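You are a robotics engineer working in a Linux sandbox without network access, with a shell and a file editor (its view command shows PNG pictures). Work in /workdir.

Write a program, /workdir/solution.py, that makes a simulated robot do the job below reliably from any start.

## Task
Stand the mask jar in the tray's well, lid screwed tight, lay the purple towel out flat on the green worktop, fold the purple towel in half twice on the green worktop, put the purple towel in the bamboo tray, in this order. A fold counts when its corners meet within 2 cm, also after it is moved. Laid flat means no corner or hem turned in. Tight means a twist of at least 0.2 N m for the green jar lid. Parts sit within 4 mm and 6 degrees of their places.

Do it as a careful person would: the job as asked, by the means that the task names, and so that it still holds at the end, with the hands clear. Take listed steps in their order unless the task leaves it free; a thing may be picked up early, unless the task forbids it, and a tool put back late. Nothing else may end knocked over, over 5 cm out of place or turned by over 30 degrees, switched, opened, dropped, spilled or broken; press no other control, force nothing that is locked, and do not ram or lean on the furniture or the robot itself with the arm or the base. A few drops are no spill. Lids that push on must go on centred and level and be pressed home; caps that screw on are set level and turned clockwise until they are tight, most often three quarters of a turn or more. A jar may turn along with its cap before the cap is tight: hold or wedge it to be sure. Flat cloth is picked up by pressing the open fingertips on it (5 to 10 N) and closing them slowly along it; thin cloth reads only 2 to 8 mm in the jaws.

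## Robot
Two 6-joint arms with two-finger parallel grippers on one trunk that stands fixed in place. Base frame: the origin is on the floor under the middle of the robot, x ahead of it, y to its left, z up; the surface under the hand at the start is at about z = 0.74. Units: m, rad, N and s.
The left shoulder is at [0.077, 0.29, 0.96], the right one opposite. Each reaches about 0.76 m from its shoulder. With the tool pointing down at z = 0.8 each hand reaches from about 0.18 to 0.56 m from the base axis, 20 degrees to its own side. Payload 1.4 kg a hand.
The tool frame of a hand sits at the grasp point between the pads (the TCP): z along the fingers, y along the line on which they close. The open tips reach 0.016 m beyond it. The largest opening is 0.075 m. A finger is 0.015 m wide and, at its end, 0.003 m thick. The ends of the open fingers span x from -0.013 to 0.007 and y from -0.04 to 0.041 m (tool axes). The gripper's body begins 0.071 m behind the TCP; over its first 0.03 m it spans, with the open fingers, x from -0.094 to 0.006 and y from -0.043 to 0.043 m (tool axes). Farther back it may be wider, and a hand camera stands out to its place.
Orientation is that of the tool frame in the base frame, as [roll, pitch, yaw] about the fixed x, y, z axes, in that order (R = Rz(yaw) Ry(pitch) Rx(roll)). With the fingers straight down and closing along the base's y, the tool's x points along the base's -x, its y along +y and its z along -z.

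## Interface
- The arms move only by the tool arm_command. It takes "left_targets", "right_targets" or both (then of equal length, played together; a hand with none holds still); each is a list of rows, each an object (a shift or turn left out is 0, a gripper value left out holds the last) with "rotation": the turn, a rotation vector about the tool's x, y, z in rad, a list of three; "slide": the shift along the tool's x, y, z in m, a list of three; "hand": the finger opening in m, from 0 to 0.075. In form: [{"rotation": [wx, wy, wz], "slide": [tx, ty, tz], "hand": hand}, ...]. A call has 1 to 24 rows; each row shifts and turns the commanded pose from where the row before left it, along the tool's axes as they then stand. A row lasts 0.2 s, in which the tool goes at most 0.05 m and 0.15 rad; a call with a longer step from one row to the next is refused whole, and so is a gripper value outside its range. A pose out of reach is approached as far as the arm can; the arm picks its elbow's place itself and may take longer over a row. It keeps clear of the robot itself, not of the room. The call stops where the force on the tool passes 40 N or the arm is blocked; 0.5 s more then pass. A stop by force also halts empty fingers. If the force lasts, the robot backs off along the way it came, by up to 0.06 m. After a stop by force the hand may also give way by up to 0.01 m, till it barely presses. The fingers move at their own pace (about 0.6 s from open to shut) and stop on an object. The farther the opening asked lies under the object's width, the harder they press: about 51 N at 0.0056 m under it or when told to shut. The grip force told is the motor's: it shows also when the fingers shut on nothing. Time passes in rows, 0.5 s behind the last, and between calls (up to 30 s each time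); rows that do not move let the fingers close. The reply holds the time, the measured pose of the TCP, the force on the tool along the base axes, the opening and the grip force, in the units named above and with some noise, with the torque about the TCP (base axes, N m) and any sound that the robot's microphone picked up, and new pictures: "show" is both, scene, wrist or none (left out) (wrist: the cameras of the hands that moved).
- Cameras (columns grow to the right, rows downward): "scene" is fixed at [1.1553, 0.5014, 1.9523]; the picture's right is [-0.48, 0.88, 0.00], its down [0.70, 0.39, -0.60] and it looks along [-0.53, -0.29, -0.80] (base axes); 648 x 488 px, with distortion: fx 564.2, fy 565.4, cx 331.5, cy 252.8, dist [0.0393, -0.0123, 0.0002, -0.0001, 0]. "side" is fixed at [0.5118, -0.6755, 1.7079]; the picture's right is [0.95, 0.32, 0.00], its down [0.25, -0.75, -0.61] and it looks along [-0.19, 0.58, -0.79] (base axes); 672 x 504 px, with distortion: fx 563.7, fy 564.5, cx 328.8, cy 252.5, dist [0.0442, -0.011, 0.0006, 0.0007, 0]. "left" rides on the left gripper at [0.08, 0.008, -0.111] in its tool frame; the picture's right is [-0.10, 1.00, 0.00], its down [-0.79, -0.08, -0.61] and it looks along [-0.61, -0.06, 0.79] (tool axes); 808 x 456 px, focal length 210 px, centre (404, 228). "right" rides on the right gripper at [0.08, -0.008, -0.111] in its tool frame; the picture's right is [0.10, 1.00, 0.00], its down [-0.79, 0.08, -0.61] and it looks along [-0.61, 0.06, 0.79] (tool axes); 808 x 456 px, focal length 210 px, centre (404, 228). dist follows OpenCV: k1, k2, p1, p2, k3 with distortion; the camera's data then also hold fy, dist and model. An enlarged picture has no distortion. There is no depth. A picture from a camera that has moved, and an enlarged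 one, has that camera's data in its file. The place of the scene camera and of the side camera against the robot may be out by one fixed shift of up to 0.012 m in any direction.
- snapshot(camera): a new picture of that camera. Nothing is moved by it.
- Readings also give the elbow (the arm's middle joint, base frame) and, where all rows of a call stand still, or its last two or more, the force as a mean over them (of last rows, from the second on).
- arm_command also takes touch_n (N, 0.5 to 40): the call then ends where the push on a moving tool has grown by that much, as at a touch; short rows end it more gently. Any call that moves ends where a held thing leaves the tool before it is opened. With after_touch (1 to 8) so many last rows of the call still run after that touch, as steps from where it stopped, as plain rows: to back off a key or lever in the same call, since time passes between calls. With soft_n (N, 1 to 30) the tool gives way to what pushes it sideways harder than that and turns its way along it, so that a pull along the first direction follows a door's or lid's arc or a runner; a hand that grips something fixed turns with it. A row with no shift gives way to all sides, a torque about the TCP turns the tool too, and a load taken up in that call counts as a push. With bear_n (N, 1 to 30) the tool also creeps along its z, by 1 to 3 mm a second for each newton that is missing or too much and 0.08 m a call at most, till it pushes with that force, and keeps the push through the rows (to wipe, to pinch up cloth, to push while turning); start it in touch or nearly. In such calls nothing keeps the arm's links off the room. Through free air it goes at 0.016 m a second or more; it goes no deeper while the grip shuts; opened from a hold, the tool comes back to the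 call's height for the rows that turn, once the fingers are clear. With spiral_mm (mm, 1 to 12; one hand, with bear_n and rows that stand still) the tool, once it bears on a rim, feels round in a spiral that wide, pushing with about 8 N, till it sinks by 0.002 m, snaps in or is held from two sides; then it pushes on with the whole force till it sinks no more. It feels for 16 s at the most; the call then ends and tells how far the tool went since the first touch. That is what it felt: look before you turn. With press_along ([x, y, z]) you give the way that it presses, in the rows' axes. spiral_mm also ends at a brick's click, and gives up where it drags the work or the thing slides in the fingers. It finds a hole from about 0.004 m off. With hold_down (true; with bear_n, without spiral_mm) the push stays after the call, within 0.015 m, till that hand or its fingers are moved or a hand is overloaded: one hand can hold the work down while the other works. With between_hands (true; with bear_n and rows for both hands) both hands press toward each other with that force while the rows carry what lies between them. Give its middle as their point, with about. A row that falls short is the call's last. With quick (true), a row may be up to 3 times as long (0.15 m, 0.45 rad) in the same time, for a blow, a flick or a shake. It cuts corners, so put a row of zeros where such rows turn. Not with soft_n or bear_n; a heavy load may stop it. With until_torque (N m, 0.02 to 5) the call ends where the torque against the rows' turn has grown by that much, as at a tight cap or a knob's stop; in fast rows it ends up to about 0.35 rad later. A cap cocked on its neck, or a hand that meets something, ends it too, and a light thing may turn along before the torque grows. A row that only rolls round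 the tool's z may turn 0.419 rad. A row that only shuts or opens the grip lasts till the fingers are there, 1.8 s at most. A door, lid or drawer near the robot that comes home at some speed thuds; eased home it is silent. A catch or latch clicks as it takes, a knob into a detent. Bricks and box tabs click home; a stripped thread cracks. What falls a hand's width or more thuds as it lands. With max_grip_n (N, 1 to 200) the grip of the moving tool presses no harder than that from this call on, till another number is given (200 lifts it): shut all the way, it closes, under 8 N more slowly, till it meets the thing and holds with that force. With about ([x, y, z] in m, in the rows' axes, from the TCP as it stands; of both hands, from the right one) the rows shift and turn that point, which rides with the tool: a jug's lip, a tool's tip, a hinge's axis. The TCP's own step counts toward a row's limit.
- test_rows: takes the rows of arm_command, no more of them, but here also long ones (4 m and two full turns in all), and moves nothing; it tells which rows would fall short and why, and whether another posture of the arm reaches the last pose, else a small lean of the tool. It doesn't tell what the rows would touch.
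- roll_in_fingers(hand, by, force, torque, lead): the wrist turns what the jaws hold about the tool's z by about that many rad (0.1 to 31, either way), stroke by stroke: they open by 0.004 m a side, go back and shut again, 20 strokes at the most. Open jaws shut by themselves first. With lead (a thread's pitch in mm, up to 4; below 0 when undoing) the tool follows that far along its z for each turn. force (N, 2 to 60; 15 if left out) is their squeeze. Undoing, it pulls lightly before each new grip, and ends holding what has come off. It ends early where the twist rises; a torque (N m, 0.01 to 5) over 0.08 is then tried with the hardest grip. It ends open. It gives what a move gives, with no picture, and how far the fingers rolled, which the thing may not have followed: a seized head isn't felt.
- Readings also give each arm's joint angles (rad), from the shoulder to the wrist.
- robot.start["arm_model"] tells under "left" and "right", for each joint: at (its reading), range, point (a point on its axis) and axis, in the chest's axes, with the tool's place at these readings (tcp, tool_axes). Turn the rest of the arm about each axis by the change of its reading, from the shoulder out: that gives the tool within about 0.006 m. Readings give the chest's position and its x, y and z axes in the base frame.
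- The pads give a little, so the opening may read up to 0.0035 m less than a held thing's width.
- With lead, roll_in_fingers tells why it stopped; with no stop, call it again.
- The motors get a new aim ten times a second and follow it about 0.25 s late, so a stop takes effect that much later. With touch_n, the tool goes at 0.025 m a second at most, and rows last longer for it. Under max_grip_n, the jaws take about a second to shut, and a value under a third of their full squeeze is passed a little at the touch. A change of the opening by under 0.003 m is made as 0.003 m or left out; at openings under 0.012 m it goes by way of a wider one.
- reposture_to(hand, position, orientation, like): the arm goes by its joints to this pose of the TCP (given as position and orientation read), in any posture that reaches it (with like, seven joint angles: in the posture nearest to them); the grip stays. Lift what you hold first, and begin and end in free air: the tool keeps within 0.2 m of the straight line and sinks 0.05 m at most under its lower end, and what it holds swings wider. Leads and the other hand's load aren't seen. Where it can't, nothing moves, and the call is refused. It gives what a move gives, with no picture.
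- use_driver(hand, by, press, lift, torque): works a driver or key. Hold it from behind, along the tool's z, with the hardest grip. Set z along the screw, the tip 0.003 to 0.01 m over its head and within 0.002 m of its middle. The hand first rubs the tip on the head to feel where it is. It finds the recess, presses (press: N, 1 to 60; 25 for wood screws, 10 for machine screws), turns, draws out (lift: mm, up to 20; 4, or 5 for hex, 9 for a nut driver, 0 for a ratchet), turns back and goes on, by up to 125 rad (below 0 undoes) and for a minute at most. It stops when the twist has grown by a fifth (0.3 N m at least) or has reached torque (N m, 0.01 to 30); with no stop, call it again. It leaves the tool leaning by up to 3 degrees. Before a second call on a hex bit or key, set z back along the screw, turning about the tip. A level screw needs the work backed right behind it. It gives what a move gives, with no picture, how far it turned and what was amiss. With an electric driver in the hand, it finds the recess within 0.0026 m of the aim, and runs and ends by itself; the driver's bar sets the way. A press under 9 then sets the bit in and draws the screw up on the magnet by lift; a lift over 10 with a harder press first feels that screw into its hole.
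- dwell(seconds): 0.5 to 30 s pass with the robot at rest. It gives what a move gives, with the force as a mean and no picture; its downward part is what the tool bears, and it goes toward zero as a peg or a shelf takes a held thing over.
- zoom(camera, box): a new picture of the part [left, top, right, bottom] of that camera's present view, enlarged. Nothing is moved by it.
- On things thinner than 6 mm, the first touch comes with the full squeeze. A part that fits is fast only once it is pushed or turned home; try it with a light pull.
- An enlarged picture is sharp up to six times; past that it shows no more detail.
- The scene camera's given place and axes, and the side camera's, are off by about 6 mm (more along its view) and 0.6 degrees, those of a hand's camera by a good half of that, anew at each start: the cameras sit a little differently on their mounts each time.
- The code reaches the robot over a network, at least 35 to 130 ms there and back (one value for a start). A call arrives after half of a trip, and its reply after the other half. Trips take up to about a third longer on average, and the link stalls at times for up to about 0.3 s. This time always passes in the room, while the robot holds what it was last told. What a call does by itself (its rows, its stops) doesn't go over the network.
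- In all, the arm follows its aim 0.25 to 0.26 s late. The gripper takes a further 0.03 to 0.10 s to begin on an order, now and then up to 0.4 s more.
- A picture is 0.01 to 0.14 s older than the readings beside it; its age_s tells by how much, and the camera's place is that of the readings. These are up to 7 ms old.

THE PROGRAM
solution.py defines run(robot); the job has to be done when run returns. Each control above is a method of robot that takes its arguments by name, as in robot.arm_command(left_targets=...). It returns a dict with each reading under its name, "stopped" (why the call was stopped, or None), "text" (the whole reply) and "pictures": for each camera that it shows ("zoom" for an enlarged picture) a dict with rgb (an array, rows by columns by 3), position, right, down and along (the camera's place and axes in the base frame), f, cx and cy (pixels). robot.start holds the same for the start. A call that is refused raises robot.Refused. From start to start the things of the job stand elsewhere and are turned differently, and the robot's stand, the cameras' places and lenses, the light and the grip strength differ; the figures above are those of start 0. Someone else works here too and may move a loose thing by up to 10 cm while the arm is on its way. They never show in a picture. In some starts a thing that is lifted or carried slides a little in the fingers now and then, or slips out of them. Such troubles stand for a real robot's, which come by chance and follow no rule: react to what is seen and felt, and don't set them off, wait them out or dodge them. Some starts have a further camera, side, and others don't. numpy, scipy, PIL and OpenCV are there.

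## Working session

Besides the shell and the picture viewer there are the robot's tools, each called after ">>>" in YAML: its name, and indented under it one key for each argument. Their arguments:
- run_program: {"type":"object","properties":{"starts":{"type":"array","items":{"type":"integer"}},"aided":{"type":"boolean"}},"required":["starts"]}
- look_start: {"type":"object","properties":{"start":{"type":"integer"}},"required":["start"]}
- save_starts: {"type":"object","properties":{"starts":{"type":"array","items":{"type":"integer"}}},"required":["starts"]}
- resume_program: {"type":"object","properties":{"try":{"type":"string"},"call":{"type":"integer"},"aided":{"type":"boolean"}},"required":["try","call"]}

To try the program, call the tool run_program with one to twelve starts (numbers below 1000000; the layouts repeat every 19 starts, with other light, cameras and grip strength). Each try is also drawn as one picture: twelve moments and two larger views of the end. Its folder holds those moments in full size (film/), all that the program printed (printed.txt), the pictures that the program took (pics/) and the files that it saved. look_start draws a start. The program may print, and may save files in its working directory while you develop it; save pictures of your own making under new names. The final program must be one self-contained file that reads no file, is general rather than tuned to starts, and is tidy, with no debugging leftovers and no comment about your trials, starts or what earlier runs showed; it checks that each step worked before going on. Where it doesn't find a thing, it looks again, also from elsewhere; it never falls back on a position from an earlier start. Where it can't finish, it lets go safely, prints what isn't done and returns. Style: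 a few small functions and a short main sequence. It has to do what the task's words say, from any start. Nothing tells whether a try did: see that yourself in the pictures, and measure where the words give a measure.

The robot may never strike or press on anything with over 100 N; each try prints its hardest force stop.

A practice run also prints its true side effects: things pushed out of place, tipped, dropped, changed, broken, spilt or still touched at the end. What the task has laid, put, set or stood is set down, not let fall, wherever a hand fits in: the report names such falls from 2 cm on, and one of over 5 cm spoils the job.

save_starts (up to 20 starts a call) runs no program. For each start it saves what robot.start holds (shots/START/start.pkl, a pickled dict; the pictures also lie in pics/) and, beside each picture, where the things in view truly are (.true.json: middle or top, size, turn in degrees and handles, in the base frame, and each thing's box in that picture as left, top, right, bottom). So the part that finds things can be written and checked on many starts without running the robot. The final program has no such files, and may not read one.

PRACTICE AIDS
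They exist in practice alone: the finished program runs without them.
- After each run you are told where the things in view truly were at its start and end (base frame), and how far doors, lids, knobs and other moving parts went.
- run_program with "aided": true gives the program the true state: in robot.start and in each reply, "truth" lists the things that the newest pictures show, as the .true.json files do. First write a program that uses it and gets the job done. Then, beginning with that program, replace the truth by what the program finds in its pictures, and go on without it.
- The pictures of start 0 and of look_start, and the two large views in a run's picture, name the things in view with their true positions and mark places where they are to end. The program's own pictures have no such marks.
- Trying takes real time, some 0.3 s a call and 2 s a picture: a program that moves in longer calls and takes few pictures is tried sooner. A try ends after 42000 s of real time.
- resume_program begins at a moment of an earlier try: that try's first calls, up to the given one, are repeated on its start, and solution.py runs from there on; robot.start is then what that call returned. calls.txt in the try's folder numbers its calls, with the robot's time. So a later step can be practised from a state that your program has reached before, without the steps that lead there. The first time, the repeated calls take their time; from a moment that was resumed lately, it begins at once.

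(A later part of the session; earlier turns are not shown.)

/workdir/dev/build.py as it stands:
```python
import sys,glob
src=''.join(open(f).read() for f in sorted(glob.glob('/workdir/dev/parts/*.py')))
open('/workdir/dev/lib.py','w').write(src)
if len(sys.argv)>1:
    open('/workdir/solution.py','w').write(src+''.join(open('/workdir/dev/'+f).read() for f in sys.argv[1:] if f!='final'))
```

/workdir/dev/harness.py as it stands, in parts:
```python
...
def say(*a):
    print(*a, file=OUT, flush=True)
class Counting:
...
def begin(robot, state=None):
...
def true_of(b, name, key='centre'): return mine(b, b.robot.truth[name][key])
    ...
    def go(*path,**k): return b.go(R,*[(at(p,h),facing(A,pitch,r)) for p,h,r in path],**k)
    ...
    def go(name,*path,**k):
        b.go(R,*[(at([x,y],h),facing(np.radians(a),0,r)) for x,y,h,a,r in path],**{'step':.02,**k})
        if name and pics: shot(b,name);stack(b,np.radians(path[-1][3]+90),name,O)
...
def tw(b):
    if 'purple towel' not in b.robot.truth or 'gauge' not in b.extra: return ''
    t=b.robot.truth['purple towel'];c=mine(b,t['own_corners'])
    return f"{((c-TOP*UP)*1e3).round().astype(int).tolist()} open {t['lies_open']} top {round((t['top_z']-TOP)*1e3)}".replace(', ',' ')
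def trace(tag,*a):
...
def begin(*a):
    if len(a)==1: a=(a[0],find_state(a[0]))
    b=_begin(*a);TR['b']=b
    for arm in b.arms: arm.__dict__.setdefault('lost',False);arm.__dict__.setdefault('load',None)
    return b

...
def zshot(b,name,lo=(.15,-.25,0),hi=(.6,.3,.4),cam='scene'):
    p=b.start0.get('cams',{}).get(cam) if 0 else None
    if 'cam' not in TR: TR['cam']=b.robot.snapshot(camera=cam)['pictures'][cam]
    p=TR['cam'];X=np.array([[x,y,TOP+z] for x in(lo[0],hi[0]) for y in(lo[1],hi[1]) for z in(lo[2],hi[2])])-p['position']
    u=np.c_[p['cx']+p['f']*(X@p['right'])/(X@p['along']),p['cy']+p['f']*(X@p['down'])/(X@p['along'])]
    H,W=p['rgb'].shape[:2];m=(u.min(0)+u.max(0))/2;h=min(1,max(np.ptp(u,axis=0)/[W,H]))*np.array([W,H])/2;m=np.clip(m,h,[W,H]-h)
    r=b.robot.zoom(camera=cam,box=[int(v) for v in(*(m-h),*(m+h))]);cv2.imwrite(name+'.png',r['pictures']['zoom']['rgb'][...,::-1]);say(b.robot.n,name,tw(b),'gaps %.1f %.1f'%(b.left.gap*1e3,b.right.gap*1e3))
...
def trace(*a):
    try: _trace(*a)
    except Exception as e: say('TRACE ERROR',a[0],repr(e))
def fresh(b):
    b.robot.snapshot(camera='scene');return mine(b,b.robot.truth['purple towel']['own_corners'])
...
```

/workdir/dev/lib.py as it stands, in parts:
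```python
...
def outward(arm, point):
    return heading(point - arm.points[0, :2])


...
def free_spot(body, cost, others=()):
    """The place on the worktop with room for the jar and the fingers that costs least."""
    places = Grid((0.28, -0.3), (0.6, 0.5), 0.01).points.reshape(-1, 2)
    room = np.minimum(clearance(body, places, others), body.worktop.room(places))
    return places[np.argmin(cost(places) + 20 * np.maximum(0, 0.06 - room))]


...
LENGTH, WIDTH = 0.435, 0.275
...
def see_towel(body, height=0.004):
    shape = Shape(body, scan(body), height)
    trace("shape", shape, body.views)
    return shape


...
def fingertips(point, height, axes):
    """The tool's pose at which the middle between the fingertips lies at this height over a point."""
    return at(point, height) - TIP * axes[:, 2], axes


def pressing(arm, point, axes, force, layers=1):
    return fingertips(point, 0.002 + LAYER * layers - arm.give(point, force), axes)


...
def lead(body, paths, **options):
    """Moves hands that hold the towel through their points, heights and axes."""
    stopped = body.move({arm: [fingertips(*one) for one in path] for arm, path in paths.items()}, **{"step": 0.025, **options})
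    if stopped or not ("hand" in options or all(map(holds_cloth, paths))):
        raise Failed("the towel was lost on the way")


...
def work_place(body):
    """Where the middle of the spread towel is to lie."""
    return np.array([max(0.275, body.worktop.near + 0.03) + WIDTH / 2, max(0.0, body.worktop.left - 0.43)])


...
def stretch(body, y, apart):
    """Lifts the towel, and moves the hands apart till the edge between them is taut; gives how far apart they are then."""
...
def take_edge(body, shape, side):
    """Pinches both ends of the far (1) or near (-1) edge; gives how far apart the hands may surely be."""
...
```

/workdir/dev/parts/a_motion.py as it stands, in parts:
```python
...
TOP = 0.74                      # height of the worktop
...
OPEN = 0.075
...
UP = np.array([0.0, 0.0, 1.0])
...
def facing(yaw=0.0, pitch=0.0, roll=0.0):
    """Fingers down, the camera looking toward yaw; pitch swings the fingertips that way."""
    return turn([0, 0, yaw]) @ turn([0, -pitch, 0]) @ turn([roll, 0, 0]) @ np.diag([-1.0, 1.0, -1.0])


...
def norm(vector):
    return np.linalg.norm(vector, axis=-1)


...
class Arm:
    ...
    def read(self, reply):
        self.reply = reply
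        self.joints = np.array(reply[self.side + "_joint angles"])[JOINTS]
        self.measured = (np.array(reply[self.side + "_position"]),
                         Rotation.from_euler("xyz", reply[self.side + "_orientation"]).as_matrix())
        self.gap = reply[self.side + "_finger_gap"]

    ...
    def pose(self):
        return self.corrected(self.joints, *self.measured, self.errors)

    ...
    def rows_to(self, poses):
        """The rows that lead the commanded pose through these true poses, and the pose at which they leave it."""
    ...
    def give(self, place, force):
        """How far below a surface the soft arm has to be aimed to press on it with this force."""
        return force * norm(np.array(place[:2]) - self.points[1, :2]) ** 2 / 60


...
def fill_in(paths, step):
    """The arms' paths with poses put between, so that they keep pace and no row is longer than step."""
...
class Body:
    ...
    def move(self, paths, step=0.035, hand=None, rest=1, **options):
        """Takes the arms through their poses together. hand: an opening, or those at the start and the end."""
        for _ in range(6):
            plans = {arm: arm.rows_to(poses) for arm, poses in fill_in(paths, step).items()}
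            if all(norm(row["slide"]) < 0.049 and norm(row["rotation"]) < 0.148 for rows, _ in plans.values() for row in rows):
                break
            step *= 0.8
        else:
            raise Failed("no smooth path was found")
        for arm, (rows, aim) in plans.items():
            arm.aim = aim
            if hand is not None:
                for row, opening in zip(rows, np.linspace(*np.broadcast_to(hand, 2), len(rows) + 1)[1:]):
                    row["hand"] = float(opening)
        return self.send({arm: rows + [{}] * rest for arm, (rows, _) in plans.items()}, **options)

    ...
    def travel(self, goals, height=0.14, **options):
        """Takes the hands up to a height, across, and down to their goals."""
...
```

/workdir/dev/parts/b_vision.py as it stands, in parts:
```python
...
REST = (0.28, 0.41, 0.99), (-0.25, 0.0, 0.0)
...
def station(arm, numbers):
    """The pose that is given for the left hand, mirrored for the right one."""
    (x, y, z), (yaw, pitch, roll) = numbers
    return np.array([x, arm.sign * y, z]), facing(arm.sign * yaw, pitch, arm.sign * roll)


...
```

```bash
cd /workdir/dev; python3 - <<'E'
import re
s=open('parts/a_motion.py').read()
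s=s.replace('''        for _ in range(6):
            plans = {arm: arm.rows_to(poses) for arm, poses in fill_in(paths, step).items()}
            if all(norm(row["slide"]) < 0.049 and norm(row["rotation"]) < 0.148 for rows, _ in plans.values() for row in rows):
''','''        longest = 0.148 if options.get("quick") else 0.049
        for _ in range(6):
            plans = {arm: arm.rows_to(poses) for arm, poses in fill_in(paths, step).items()}
            if all(max(norm(row["slide"]), norm(row["rotation"]) / 3) < longest for rows, _ in plans.values() for row in rows):
''')
open('parts/a_motion.py','w').write(s)
E
cat > exp56.py <<'E'
def lay(b,apart,kind,pic=None):
    x,y=work_place(b);apart=stretch(b,y,apart)
    P={a:np.array([x-WIDTH/2,y+a.sign*apart/2]) for a in b.arms}
    def both(*steps,**k): lead(b,{a:[(p+[by,0],h,facing()) for by,h in steps] for a,p in P.items()},**k)
    def log(t):
        c=fresh(b);say('   ',t,'hands',[np.round((a.pose[0]-TOP*UP)*1e3).astype(int).tolist() for a in b.arms],tw(b))
    if kind=='under':
        both((.12,.245),(0,.225),(.08,.18),(.22,.045),(.26,.02))
    elif kind=='A':
        both((.095,.295),rest=3);log('hang')
        if pic: zshot(b,pic,cam='scene')
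        both((.048,.29),(.003,.275),(.033,.238),(.065,.203),(.1,.17),(.22,.045),(.26,.02),step=.048,rest=2)
    elif kind=='B':
        both((.15,.3),rest=3);log('hang')
        both((.075,.3),(0,.27),(.06,.19),(.13,.115),(.18,.07),(.22,.045),(.26,.02),step=.14,quick=True,rest=2)
    log('laid')
    P={a:p+[.26,0] for a,p in P.items()}
    b.move({a:[pressing(a,p,facing(),3)] for a,p in P.items()},step=.01)
    b.move({a:[pressing(a,p+[0,a.sign*.028],facing(),3)] for a,p in P.items()},step=.005,hand=(.004,.06))
def run(robot):
    t=time.time();b=begin(robot)
    try:
        s=see_towel(b)
        for k,kind in enumerate(['A','under','B','under','A']):
            say('KIND',kind)
            lay(b,take_edge(b,s,1),kind,f'h{k}');s=see_towel(b)
    except Exception:
        import traceback;say(traceback.format_exc())
    say('wall',time.time()-t,b.reply['t'])
E
python3 build.py harness.py exp56.py
```

```text
(no output)
```

>>> resume_program:
  try: "066_start66"
  call: 192
  aided: true

```text
start 66: the program ran to its end; ended at 595 s after 109 calls; force stops 0; side effects: none; picture: runs/067_start66/film.png
truly, at the start (base frame, m): mask jar middle [0.371, 0.307, 0.764], turned 146.0 degrees; green jar lid middle [0.294, 0.088, 0.747], turned -149.0 degrees; purple towel middle [0.428, 0.023, 0.763], its own corners [[0.337, -0.041, 0.743], [0.503, -0.078, 0.743], [0.504, 0.11, 0.756], [0.35, -0.041, 0.781]], 26% lying open; green worktop top [0.485, -0.062, 0.74], turned -90.0 degrees; tray top [0.351, -0.397, 0.745], turned -90.0 degrees; bamboo tray middle [0.387, -0.397, 0.753], turned -90.0 degrees
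truly, at the end (base frame, m): mask jar middle [0.519, -0.398, 0.769], turned 43.0 degrees; green jar lid middle [0.519, -0.398, 0.79], turned -111.0 degrees; purple towel middle [0.425, 0.018, 0.743], its own corners [[0.303, -0.209, 0.743], [0.574, -0.183, 0.746], [0.552, 0.247, 0.743], [0.281, 0.221, 0.75]], 99% lying open; green worktop top [0.485, -0.062, 0.74], turned -90.0 degrees; tray top [0.35, -0.398, 0.745], turned -90.0 degrees; compact lid middle [0.355, 0.52, 0.814], turned to -0.0 degrees (shut 0.0, open 115.0); blush compact middle [0.355, 0.52, 0.805], turned -90.0 degrees; tester wipe middle [0.454, 0.467, 0.804], its own corners [[0.423, 0.5, 0.803], [0.425, 0.44, 0.803], [0.485, 0.434, 0.803], [0.483, 0.494, 0.803]], 100% lying open; stray mascara middle [0.445, 0.58, 0.86], turned 0.0 degrees; bamboo tray middle [0.387, -0.398, 0.753], turned -90.0 degrees; tester brush middle [0.388, 0.637, 0.808], turned 86.0 degrees; tester brush middle [0.388, 0.677, 0.808], turned 86.0 degrees; pink scent flask middle [0.325, -0.683, 0.774], turned -85.0 degrees; glass cloth middle [0.588, 0.538, 0.803], its own corners [[0.509, 0.61, 0.804], [0.517, 0.462, 0.803], [0.664, 0.467, 0.803], [0.656, 0.615, 0.803]], 100% lying open; atomiser pump middle [0.475, -0.703, 0.782], turned -90.0 degrees; purple scent flask middle [0.341, -0.753, 0.774], turned -87.0 degrees
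truly, parts that move: compact lid turns from 0 (shut) to 115 (open) degrees: -0 at the start, -0 to -0 on the way, -0 at the end
```

```bash
cd /workdir/dev; grep -v -E 'grip|pinch' ../runs/067_start66/dev.txt | cut -c1-190; ls ../runs/067_start66/*.png; cat mm.py
```

```text
from /workdir/runs/066_start66/state_192.pkl
195 shape 0.923 [[312 -213 3] [556 -204 3] [548 227 3] [276 204 3]] open 0.91 top 26
KIND A
207 stretch 0.39 0.02769 0.0044 0.0044
    hang hands [[372, 178, 309], [367, -180, 311]] [[390 -213 75] [397 -187 291] [397 180 277] [335 217 75]] open 0.2 top 309
211 h0 [[379 -211 73] [397 -187 291] [397 180 277] [311 211 77]] open 0.22 top 309 gaps 4.4 4.4
    laid hands [[540, 176, 39], [535, -179, 41]] [[284 -216 3] [551 -187 16] [547 180 3] [284 222 7]] open 0.95 top 37
218 shape 1.019 [[283 -214 3] [560 -198 3] [546 235 3] [278 221 7]] open 0.99 top 8
KIND under
231 stretch 0.41 0.03186 0.0044 0.0026
    laid hands [[538, 185, 38], [535, -190, 45]] [[288 -217 3] [544 -189 7] [545 191 3] [277 204 3]] open 0.87 top 33
238 shape 0.986 [[289 -210 3] [561 -183 5] [538 246 3] [273 202 3]] open 0.97 top 25
KIND B
251 stretch 0.41 0.02962 0.0044 0.0026
    hang hands [[424, 188, 317], [421, -189, 321]] [[437 -213 86] [451 -185 291] [450 188 286] [380 215 77]] open 0.22 top 318
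    laid hands [[535, 186, 41], [536, -189, 42]] [[291 -220 3] [548 -187 6] [543 188 3] [272 217 9]] open 0.93 top 38
260 shape 1.010 [[289 -211 3] [561 -182 6] [540 246 3] [268 221 9]] open 0.99 top 9
KIND under
272 stretch 0.39 0.02574 0.0044 0.0041
    laid hands [[536, 175, 40], [532, -183, 42]] [[288 -223 3] [553 -186 20] [544 176 3] [276 205 4]] open 0.87 top 36
279 shape 1.019 [[288 -220 3] [563 -199 4] [543 232 3] [272 213 10]] open 1.0 top 10
KIND A
291 stretch 0.39 0.02569 0.0044 0.0048
    hang hands [[373, 179, 312], [369, -182, 314]] [[377 -210 78] [398 -183 298] [396 181 280] [346 216 77]] open 0.23 top 313
294 h4 [[367 -210 77] [398 -183 298] [396 181 280] [332 217 78]] open 0.25 top 313 gaps 4.4 4.4
    laid hands [[536, 179, 39], [539, -181, 43]] [[291 -221 3] [553 -182 21] [545 180 3] [275 216 11]] open 0.94 top 36
301 shape 1.011 [[290 -212 3] [561 -187 6] [540 243 3] [269 218 10]] open 0.99 top 10
wall 571.7234218120575 594.6
../runs/067_start66/film.png
../runs/067_start66/h0.png
../runs/067_start66/h4.png
../runs/067_start66/o195.png
../runs/067_start66/o218.png
../runs/067_start66/o238.png
../runs/067_start66/o260.png
../runs/067_start66/o279.png
../runs/067_start66/o301.png
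import sys
from util import *
run=sys.argv[1];cols=int(sys.argv[2]);w=int(sys.argv[3])
montage([cv2.imread(f'/workdir/runs/{n if "/" in n else run+"/"+n}.png')[...,::-1] for n in sys.argv[4:]],cols,'/workdir/pics/m.png',size=(w,w*456//808))
```

```bash
cd /workdir/dev; cat mo.py; python3 mo.py 067_start66 4 400 o195 h0 o218 o238 o260 o279 h4 o301
```

```text
import sys
from util import *
run=sys.argv[1];cols=int(sys.argv[2]);w=int(sys.argv[3])
import glob
def path(n):
    r,n=n.split('/') if '/' in n else (run,n)
    return glob.glob(f'/workdir/runs/{r}*/{n}.png')[0]
ims=[cv2.imread(path(n))[...,::-1] for n in sys.argv[4:]]
montage(ims,cols,'/workdir/pics/m.png',size=(w,w*ims[0].shape[0]//ims[0].shape[1]))
```

View /workdir/pics/m.png

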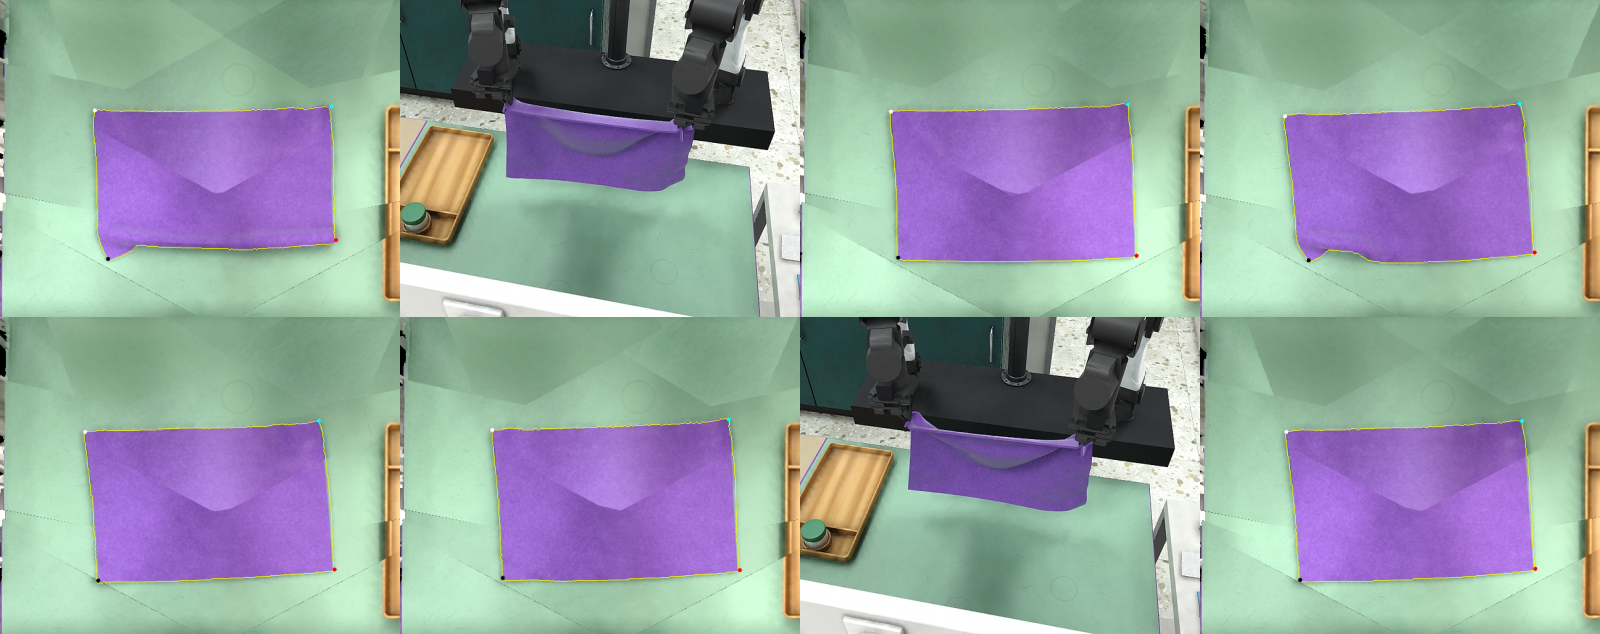

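```bash
cd /workdir/dev; cat v16.py; ls ../runs/066_start62 | head -50 | tr '\n' ' '; ls ../runs/*/log.pkl 2>/dev/null | tr '\n' ' '; ls *.py | tr '\n' ' '; du -sh ../runs; df -h /workdir | tail -1
```

```text
import glob,pickle,sys
from util import *
import lib
from lib import *
np.set_printoptions(suppress=True,precision=1,linewidth=220)
for d in sorted(glob.glob('/workdir/runs/06[26]_*')+glob.glob('/workdir/runs/05[57]_*')):
    run=d.split('/')[-1]
    b=lstate(run,9);w=b.worktop
    ats=[l for l in open(d+'/dev.txt') if ' seat the' in l or ' down ' in l]
    print(run,'size %.1f %.1f'%((w.far-w.near)*1e3,(w.left-w.right)*1e3),'yaw %.3f'%w.numbers[0],'base',b.left.errors[6:11]*1e3,b.right.errors[6:11]*1e3,'seat',[round(float(l.replace('the ','').split()[3 if 'seat' in l else 2])*1e3,1) for l in ats][:5])
calls.txt dev.txt film.png m1.png m1.view m2.png m2.view m3.png m3.view m4.png m4.view m5.png m5.view printed.txt solution.py state_12.pkl state_59.pkl state_9.pkl views.pkl views_12.pkl ../runs/003_start0/log.pkl ../runs/003_start1/log.pkl ../runs/003_start2/log.pkl ../runs/003_start9/log.pkl ba.py build.py cal1.py cal2.py cal3.py col.py exp1.py exp10.py exp11.py exp12.py exp13.py exp14.py exp15.py exp16.py exp17.py exp18.py exp19.py exp2.py exp20.py exp21.py exp22.py exp23.py exp24.py exp25.py exp26.py exp27.py exp28.py exp3.py exp30.py exp31.py exp32.py exp33.py exp34.py exp35.py exp36.py exp37.py exp38.py exp39.py exp4.py exp40.py exp41.py exp42.py exp43.py exp44.py exp45.py exp46.py exp47.py exp48.py exp49.py exp5.py exp50.py exp51.py exp52.py exp53.py exp54.py exp55.py exp56.py exp6.py exp7.py exp8.py exp9.py fit1.py fit2.py fit3.py free_ba.py harness.py kin.py lib.py mc.py mm.py mo.py mr.py mv.py mz.py ov.py r2.py r3.py r4.py reach.py tcal.py tik.py tips.py util.py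 v1.py v10.py v11.py v12.py v13.py v14.py v15.py v16.py v2.py v3.py v4.py v5.py v6.py v7.py v8.py v9.py 4.0G	../runs
/dev/vda        252G  5.6G   76G   7% /
```

```bash
cd /workdir/dev; python3 v16.py 2>&1 | tail -30; cat util.py
```

```text
055_start30 size 606.0 916.4 yaw -0.019 base [-4.3 -0.5 -3.7  4.4 -5.6] [  4.3   0.5  -1.7  -2.1 -20.5] seat [-1.8, -1.8, -1.8, 0.4]
055_start31 size 613.8 916.9 yaw -0.004 base [  2.5   0.4  -1.6  -4.1 -13.2] [ -2.5  -0.4  -2.9   0.7 -13.7] seat [-2.6]
055_start37 size 614.2 919.7 yaw 0.003 base [ 12.6   1.6  -9.6  -3.4 -11.4] [-12.6  -1.6   1.3  -1.  -10.6] seat [-6.9, -3.1, -5.9, 0.1]
055_start39 size 616.9 919.8 yaw 0.013 base [-14.8  -0.7  -1.7  -2.4 -20.4] [ 14.8   0.7  -3.3  -3.9 -11.6] seat [0.4, 0.6, 2.2, 3.9]
055_start42 size 614.2 917.2 yaw -0.002 base [  6.7  -0.4  -3.8   0.4 -21.4] [ -6.7   0.4  -3.    1.3 -17.1] seat []
055_start43 size 612.3 918.8 yaw -0.004 base [ -2.8  -2.5  -2.4  -4.4 -11.4] [ 2.8  2.5  1.2 -1.1 -5.3] seat [0.4, 2.5, 1.3]
055_start45 size 616.0 917.7 yaw 0.004 base [ -6.2   1.1  -3.5  -6.5 -15.4] [  6.2  -1.1  -2.5  -4.4 -16.7] seat [-0.4, 1.9, 1.7]
057_start31 size 614.0 916.2 yaw -0.001 base [  6.9   0.6  -5.9  -9.4 -10.4] [ -6.9  -0.6  -2.2  -2.6 -13.6] seat []
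057_start40 size 611.4 915.9 yaw -0.005 base [  6.4  -2.1  -3.4   0.6 -13.9] [ -6.4   2.1  -0.4   2.5 -13.2] seat [-1.9, 5.9, 5.0, 6.3, 2.1]
057_start41 size 616.6 917.1 yaw -0.004 base [ 10.8   0.   -3.5   0.4 -18.4] [-10.8  -0.   -2.4  -5.  -21.7] seat [-1.2, 0.1, 0.4, 2.7]
057_start42 size 613.1 916.9 yaw -0.001 base [  7.1  -0.6  -5.6  -0.2 -23.2] [ -7.1   0.6  -2.4   1.2 -17.8] seat [3.6, 3.8, 3.7, 3.2, 3.1]
057_start44 size 610.6 916.0 yaw -0.005 base [  3.9  -1.9  -5.7  -2.4 -10.9] [ -3.9   1.9  -0.8  -2.8 -18.5] seat [-2.6, 0.9, 0.4]
062_start31 size 614.3 918.0 yaw -0.001 base [  3.4   1.3  -4.4  -4.  -14.4] [ -3.4  -1.3  -2.2   0.7 -13. ] seat [-2.0, 10.5, 8.9, 7.8, -5.3]
062_start46 size 614.7 916.3 yaw -0.012 base [  0.8   0.4  -2.    2.3 -15. ] [ -0.8  -0.4  -3.    0.  -11.2] seat [-0.7, 0.3, 1.1]
062_start47 size 616.6 917.7 yaw -0.006 base [  2.9  -0.2  -5.4   6.5 -15.7] [ -2.9   0.2  -5.4   4.8 -13.6] seat [-0.3, 3.2, -0.0]
062_start49 size 611.9 916.5 yaw -0.016 base [-5.8  0.6 -2.2  4.5 -3.9] [  5.8  -0.6  -2.9  -0.2 -20. ] seat [-4.6, -0.3, -0.2, 0.6]
062_start51 size 611.6 917.5 yaw -0.002 base [-0.8 -0.1  0.7 -1.1 -9.3] [  0.8   0.1  -2.2  -2.8 -12.2] seat [5.9, 2.4, 3.7, 0.8]
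062_start53 size 616.9 920.6 yaw -0.002 base [ 11.1   3.1  -3.3  -1.2 -10.9] [-11.1  -3.1  -0.2  -1.4 -12.9] seat [2.5, 0.5, 1.9, 2.3]
066_start57 size 613.8 916.1 yaw -0.006 base [-8.3 -3.3 -0.   5.5 -4. ] [  8.3   3.3  -2.8  -1.4 -11. ] seat [-2.2, 0.7, 0.3]
066_start58 size 615.6 918.9 yaw 0.012 base [-14.4  -1.3  -2.9  -2.8 -19.8] [ 14.4   1.3  -3.7  -2.9 -11.4] seat [-0.3, -0.4, 1.8, 3.9]
066_start59 size 611.3 916.7 yaw -0.007 base [  7.4  -1.4  -3.3  -4.2 -13.5] [ -7.4   1.4  -1.9   1.5 -17.4] seat [-1.8, 0.2, 3.2, 0.3]
066_start60 size 616.0 917.8 yaw -0.004 base [ 10.8  -0.2  -2.   -0.1 -17.4] [-10.8   0.2  -2.7  -5.4 -18.2] seat [1.2, 0.2, 0.3, 1.7]
066_start61 size 615.3 917.7 yaw -0.001 base [  6.6  -0.7  -5.1  -0.2 -22.3] [ -6.6   0.7  -2.6  -1.2 -16. ] seat [-0.2, -1.4, 0.1, 1.6]
066_start62 size 614.6 920.8 yaw -0.010 base [-1.6 -2.6 10.7  2.   2.8] [  1.6   2.6   0.    3.7 -10.3] seat [7.1, 7.5, 7.0, 7.1, 7.3]
066_start63 size 613.5 917.1 yaw -0.005 base [  3.9  -1.2  -8.4  -3.1 -20.8] [ -3.9   1.2  -2.6  -1.6 -17.7] seat [1.0, -2.1, 0.8]
066_start64 size 616.7 919.0 yaw 0.003 base [ -5.6   1.4  -2.2  -2.  -14.1] [  5.6  -1.4  -1.9   0.2 -17.1] seat [-0.4, 1.9, 1.9]
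066_start66 size 618.7 918.8 yaw -0.004 base [  1.9  -0.2  -5.2   4.7 -16.3] [ -1.9   0.2  -2.9   1.7 -13.6] seat [0.1, 2.9, 0.4]
066_start67 size 617.2 917.7 yaw 0.002 base [  1.8   1.3  -1.9  -1.5 -12.4] [ -1.8  -1.3  -1.9  -2.2 -13.5] seat [-0.4]
066_start68 size 590.3 915.4 yaw -0.018 base [-6.  -1.1 -4.   7.1 -8.1] [  6.    1.1  -2.1  -1.2 -18.4] seat [-1.4, -0.6, -2.4, 0.4]
066_start69 size 608.6 913.4 yaw -0.002 base [  3.8  -1.3  -4.4  -7.4 -11.4] [ -3.8   1.3  -3.4   1.2 -14.1] seat [-1.4]
import json,pickle,numpy as np,cv2
def load(i): return pickle.load(open(f'/workdir/shots/{i}/start.pkl','rb'))
def truth(i):
    d={}
    for c in ['scene','side','left','right']:
        try: t=json.load(open(f'/workdir/shots/{i}/pics/000_{c}.true.json'))
        except FileNotFoundError: continue
        for k in t['things']: d.setdefault(k['name'],k)
    return d
def proj(p,X):
    X=np.atleast_2d(np.asarray(X,float))-np.asarray(p['position'])
    x=X@np.asarray(p['right']);y=X@np.asarray(p['down']);z=X@np.asarray(p['along'])
    x=x/z;y=y/z
    if 'dist' in p:
        k1,k2,p1,p2,k3=p['dist'];r=x*x+y*y;s=1+k1*r+k2*r*r+k3*r**3
        x,y=x*s+2*p1*x*y+p2*(r+2*x*x),y*s+p1*(r+2*y*y)+2*p2*x*y
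    u=np.c_[p['cx']+p['f']*x,p['cy']+p.get('fy',p['f'])*y]
    u[z<0.01]=np.nan
    return u
def montage(ims,cols,path,size=None):
    if size: ims=[cv2.resize(i,size,interpolation=cv2.INTER_AREA) for i in ims]
    H=max(i.shape[0] for i in ims);W=max(i.shape[1] for i in ims)
    rows=(len(ims)+cols-1)//cols
    m=np.zeros((H*rows,W*cols,3),np.uint8)
    for j,i in enumerate(ims):
        if i.ndim==2: i=np.dstack([i]*3)
        m[(j//cols)*H:(j//cols)*H+i.shape[0],(j%cols)*W:(j%cols)*W+i.shape[1]]=i
    cv2.imwrite(path,m[:,:,::-1])
def lview(path):
    import lib
    d=pickle.load(open(path,'rb'));v=lib.View.__new__(lib.View);v.__dict__.update(d);return v

def lviews(path):
    import lib
    out=[]
    for d in pickle.load(open(path,'rb')):
        v=lib.View.__new__(lib.View);v.__dict__.update(d);out.append(v)
    return out
def lstate(run,n=8):
    import lib
    st=pickle.load(open(f'/workdir/runs/{run}/state_{n}.pkl','rb'));b=lib.Body.__new__(lib.Body)
    b.left,b.right=b.arms=lib.Arm.__new__(lib.Arm),lib.Arm.__new__(lib.Arm)
    for a,d in zip(b.arms,st['arms']): a.__dict__.update(d)
    b.worktop=lib.Worktop(st['top']);b.truth=st['truth'];c,mid,yaw=st['extra']['gauge']
    def mine(p):
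        p=np.array(p,float);o=p.copy();o[...,:2]=(p[...,:2]-c+mid)@lib.turn([0,0,yaw])[:2,:2].T;return o
    b.mine=mine;return b

import types
def fix(v):
    v.arm=types.SimpleNamespace(side=v.arm,colour=v.colour);v.focal=float(np.ravel(v.focal)[0]);return v
_lv,_lvs=lview,lviews
lview=lambda p:fix(_lv(p))
def lviews(p):
    import lib
    vs=[fix(v) for v in _lvs(p)]
    if p.endswith('/views.pkl'):
      for s in('left','right'):
        c=lib.worktop_colour([v for v in vs if v.arm.side==s])
        for v in vs:
            if v.arm.side==s: v.arm.colour=c
      vs.sort(key=lambda v:v.arm.side)
    return vs
```

```bash
cd /workdir/dev; cat > exp57.py <<'E'
def run(robot):
    t=time.time();b=begin(robot)
    raw=[dict(rgb=v.rgb,side=v.arm.side,joints=v.joints,focal=v.focal,centre=v.centre,given=v.given) for v in b.views];touches=[]
    try:
        others=[true_of(b,n)[:2] for n in('mask jar','green jar lid')]
        for arm in b.arms:
            for want in ([.3,.3],[.42,.25],[.33,.1]):
                want=np.array(want)*[1,arm.sign]
                p=free_spot(b,lambda q:norm(q-want)+8*np.maximum(0,norm(q-arm.points[0,:2])-.42),others)
                for op in (OPEN,):
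                    F=facing(outward(arm,p))
                    b.travel({arm:fingertips(p,.03,F)},.12,hand=op,rest=0)
                    b.go(arm,fingertips(p,-.006-arm.give(p,3),F),step=.012,rest=2)
                    touches.append(dict(side=arm.side,joints=arm.joints,measured=arm.measured,pose=arm.pose,F=b.reply[arm.side+'_wrist_force'],op=op));trace('touch',arm)
            b.travel({arm:station(arm,REST)})
    except Exception:
        import traceback;say(traceback.format_exc())
    pickle.dump(dict(start=b.start0,views=raw,touches=touches,truth=b.robot.truth),open('cal.pkl','wb'))
    say('wall',time.time()-t,b.reply['t'])
E
python3 build.py harness.py exp57.py
```

```text
(no output)
```

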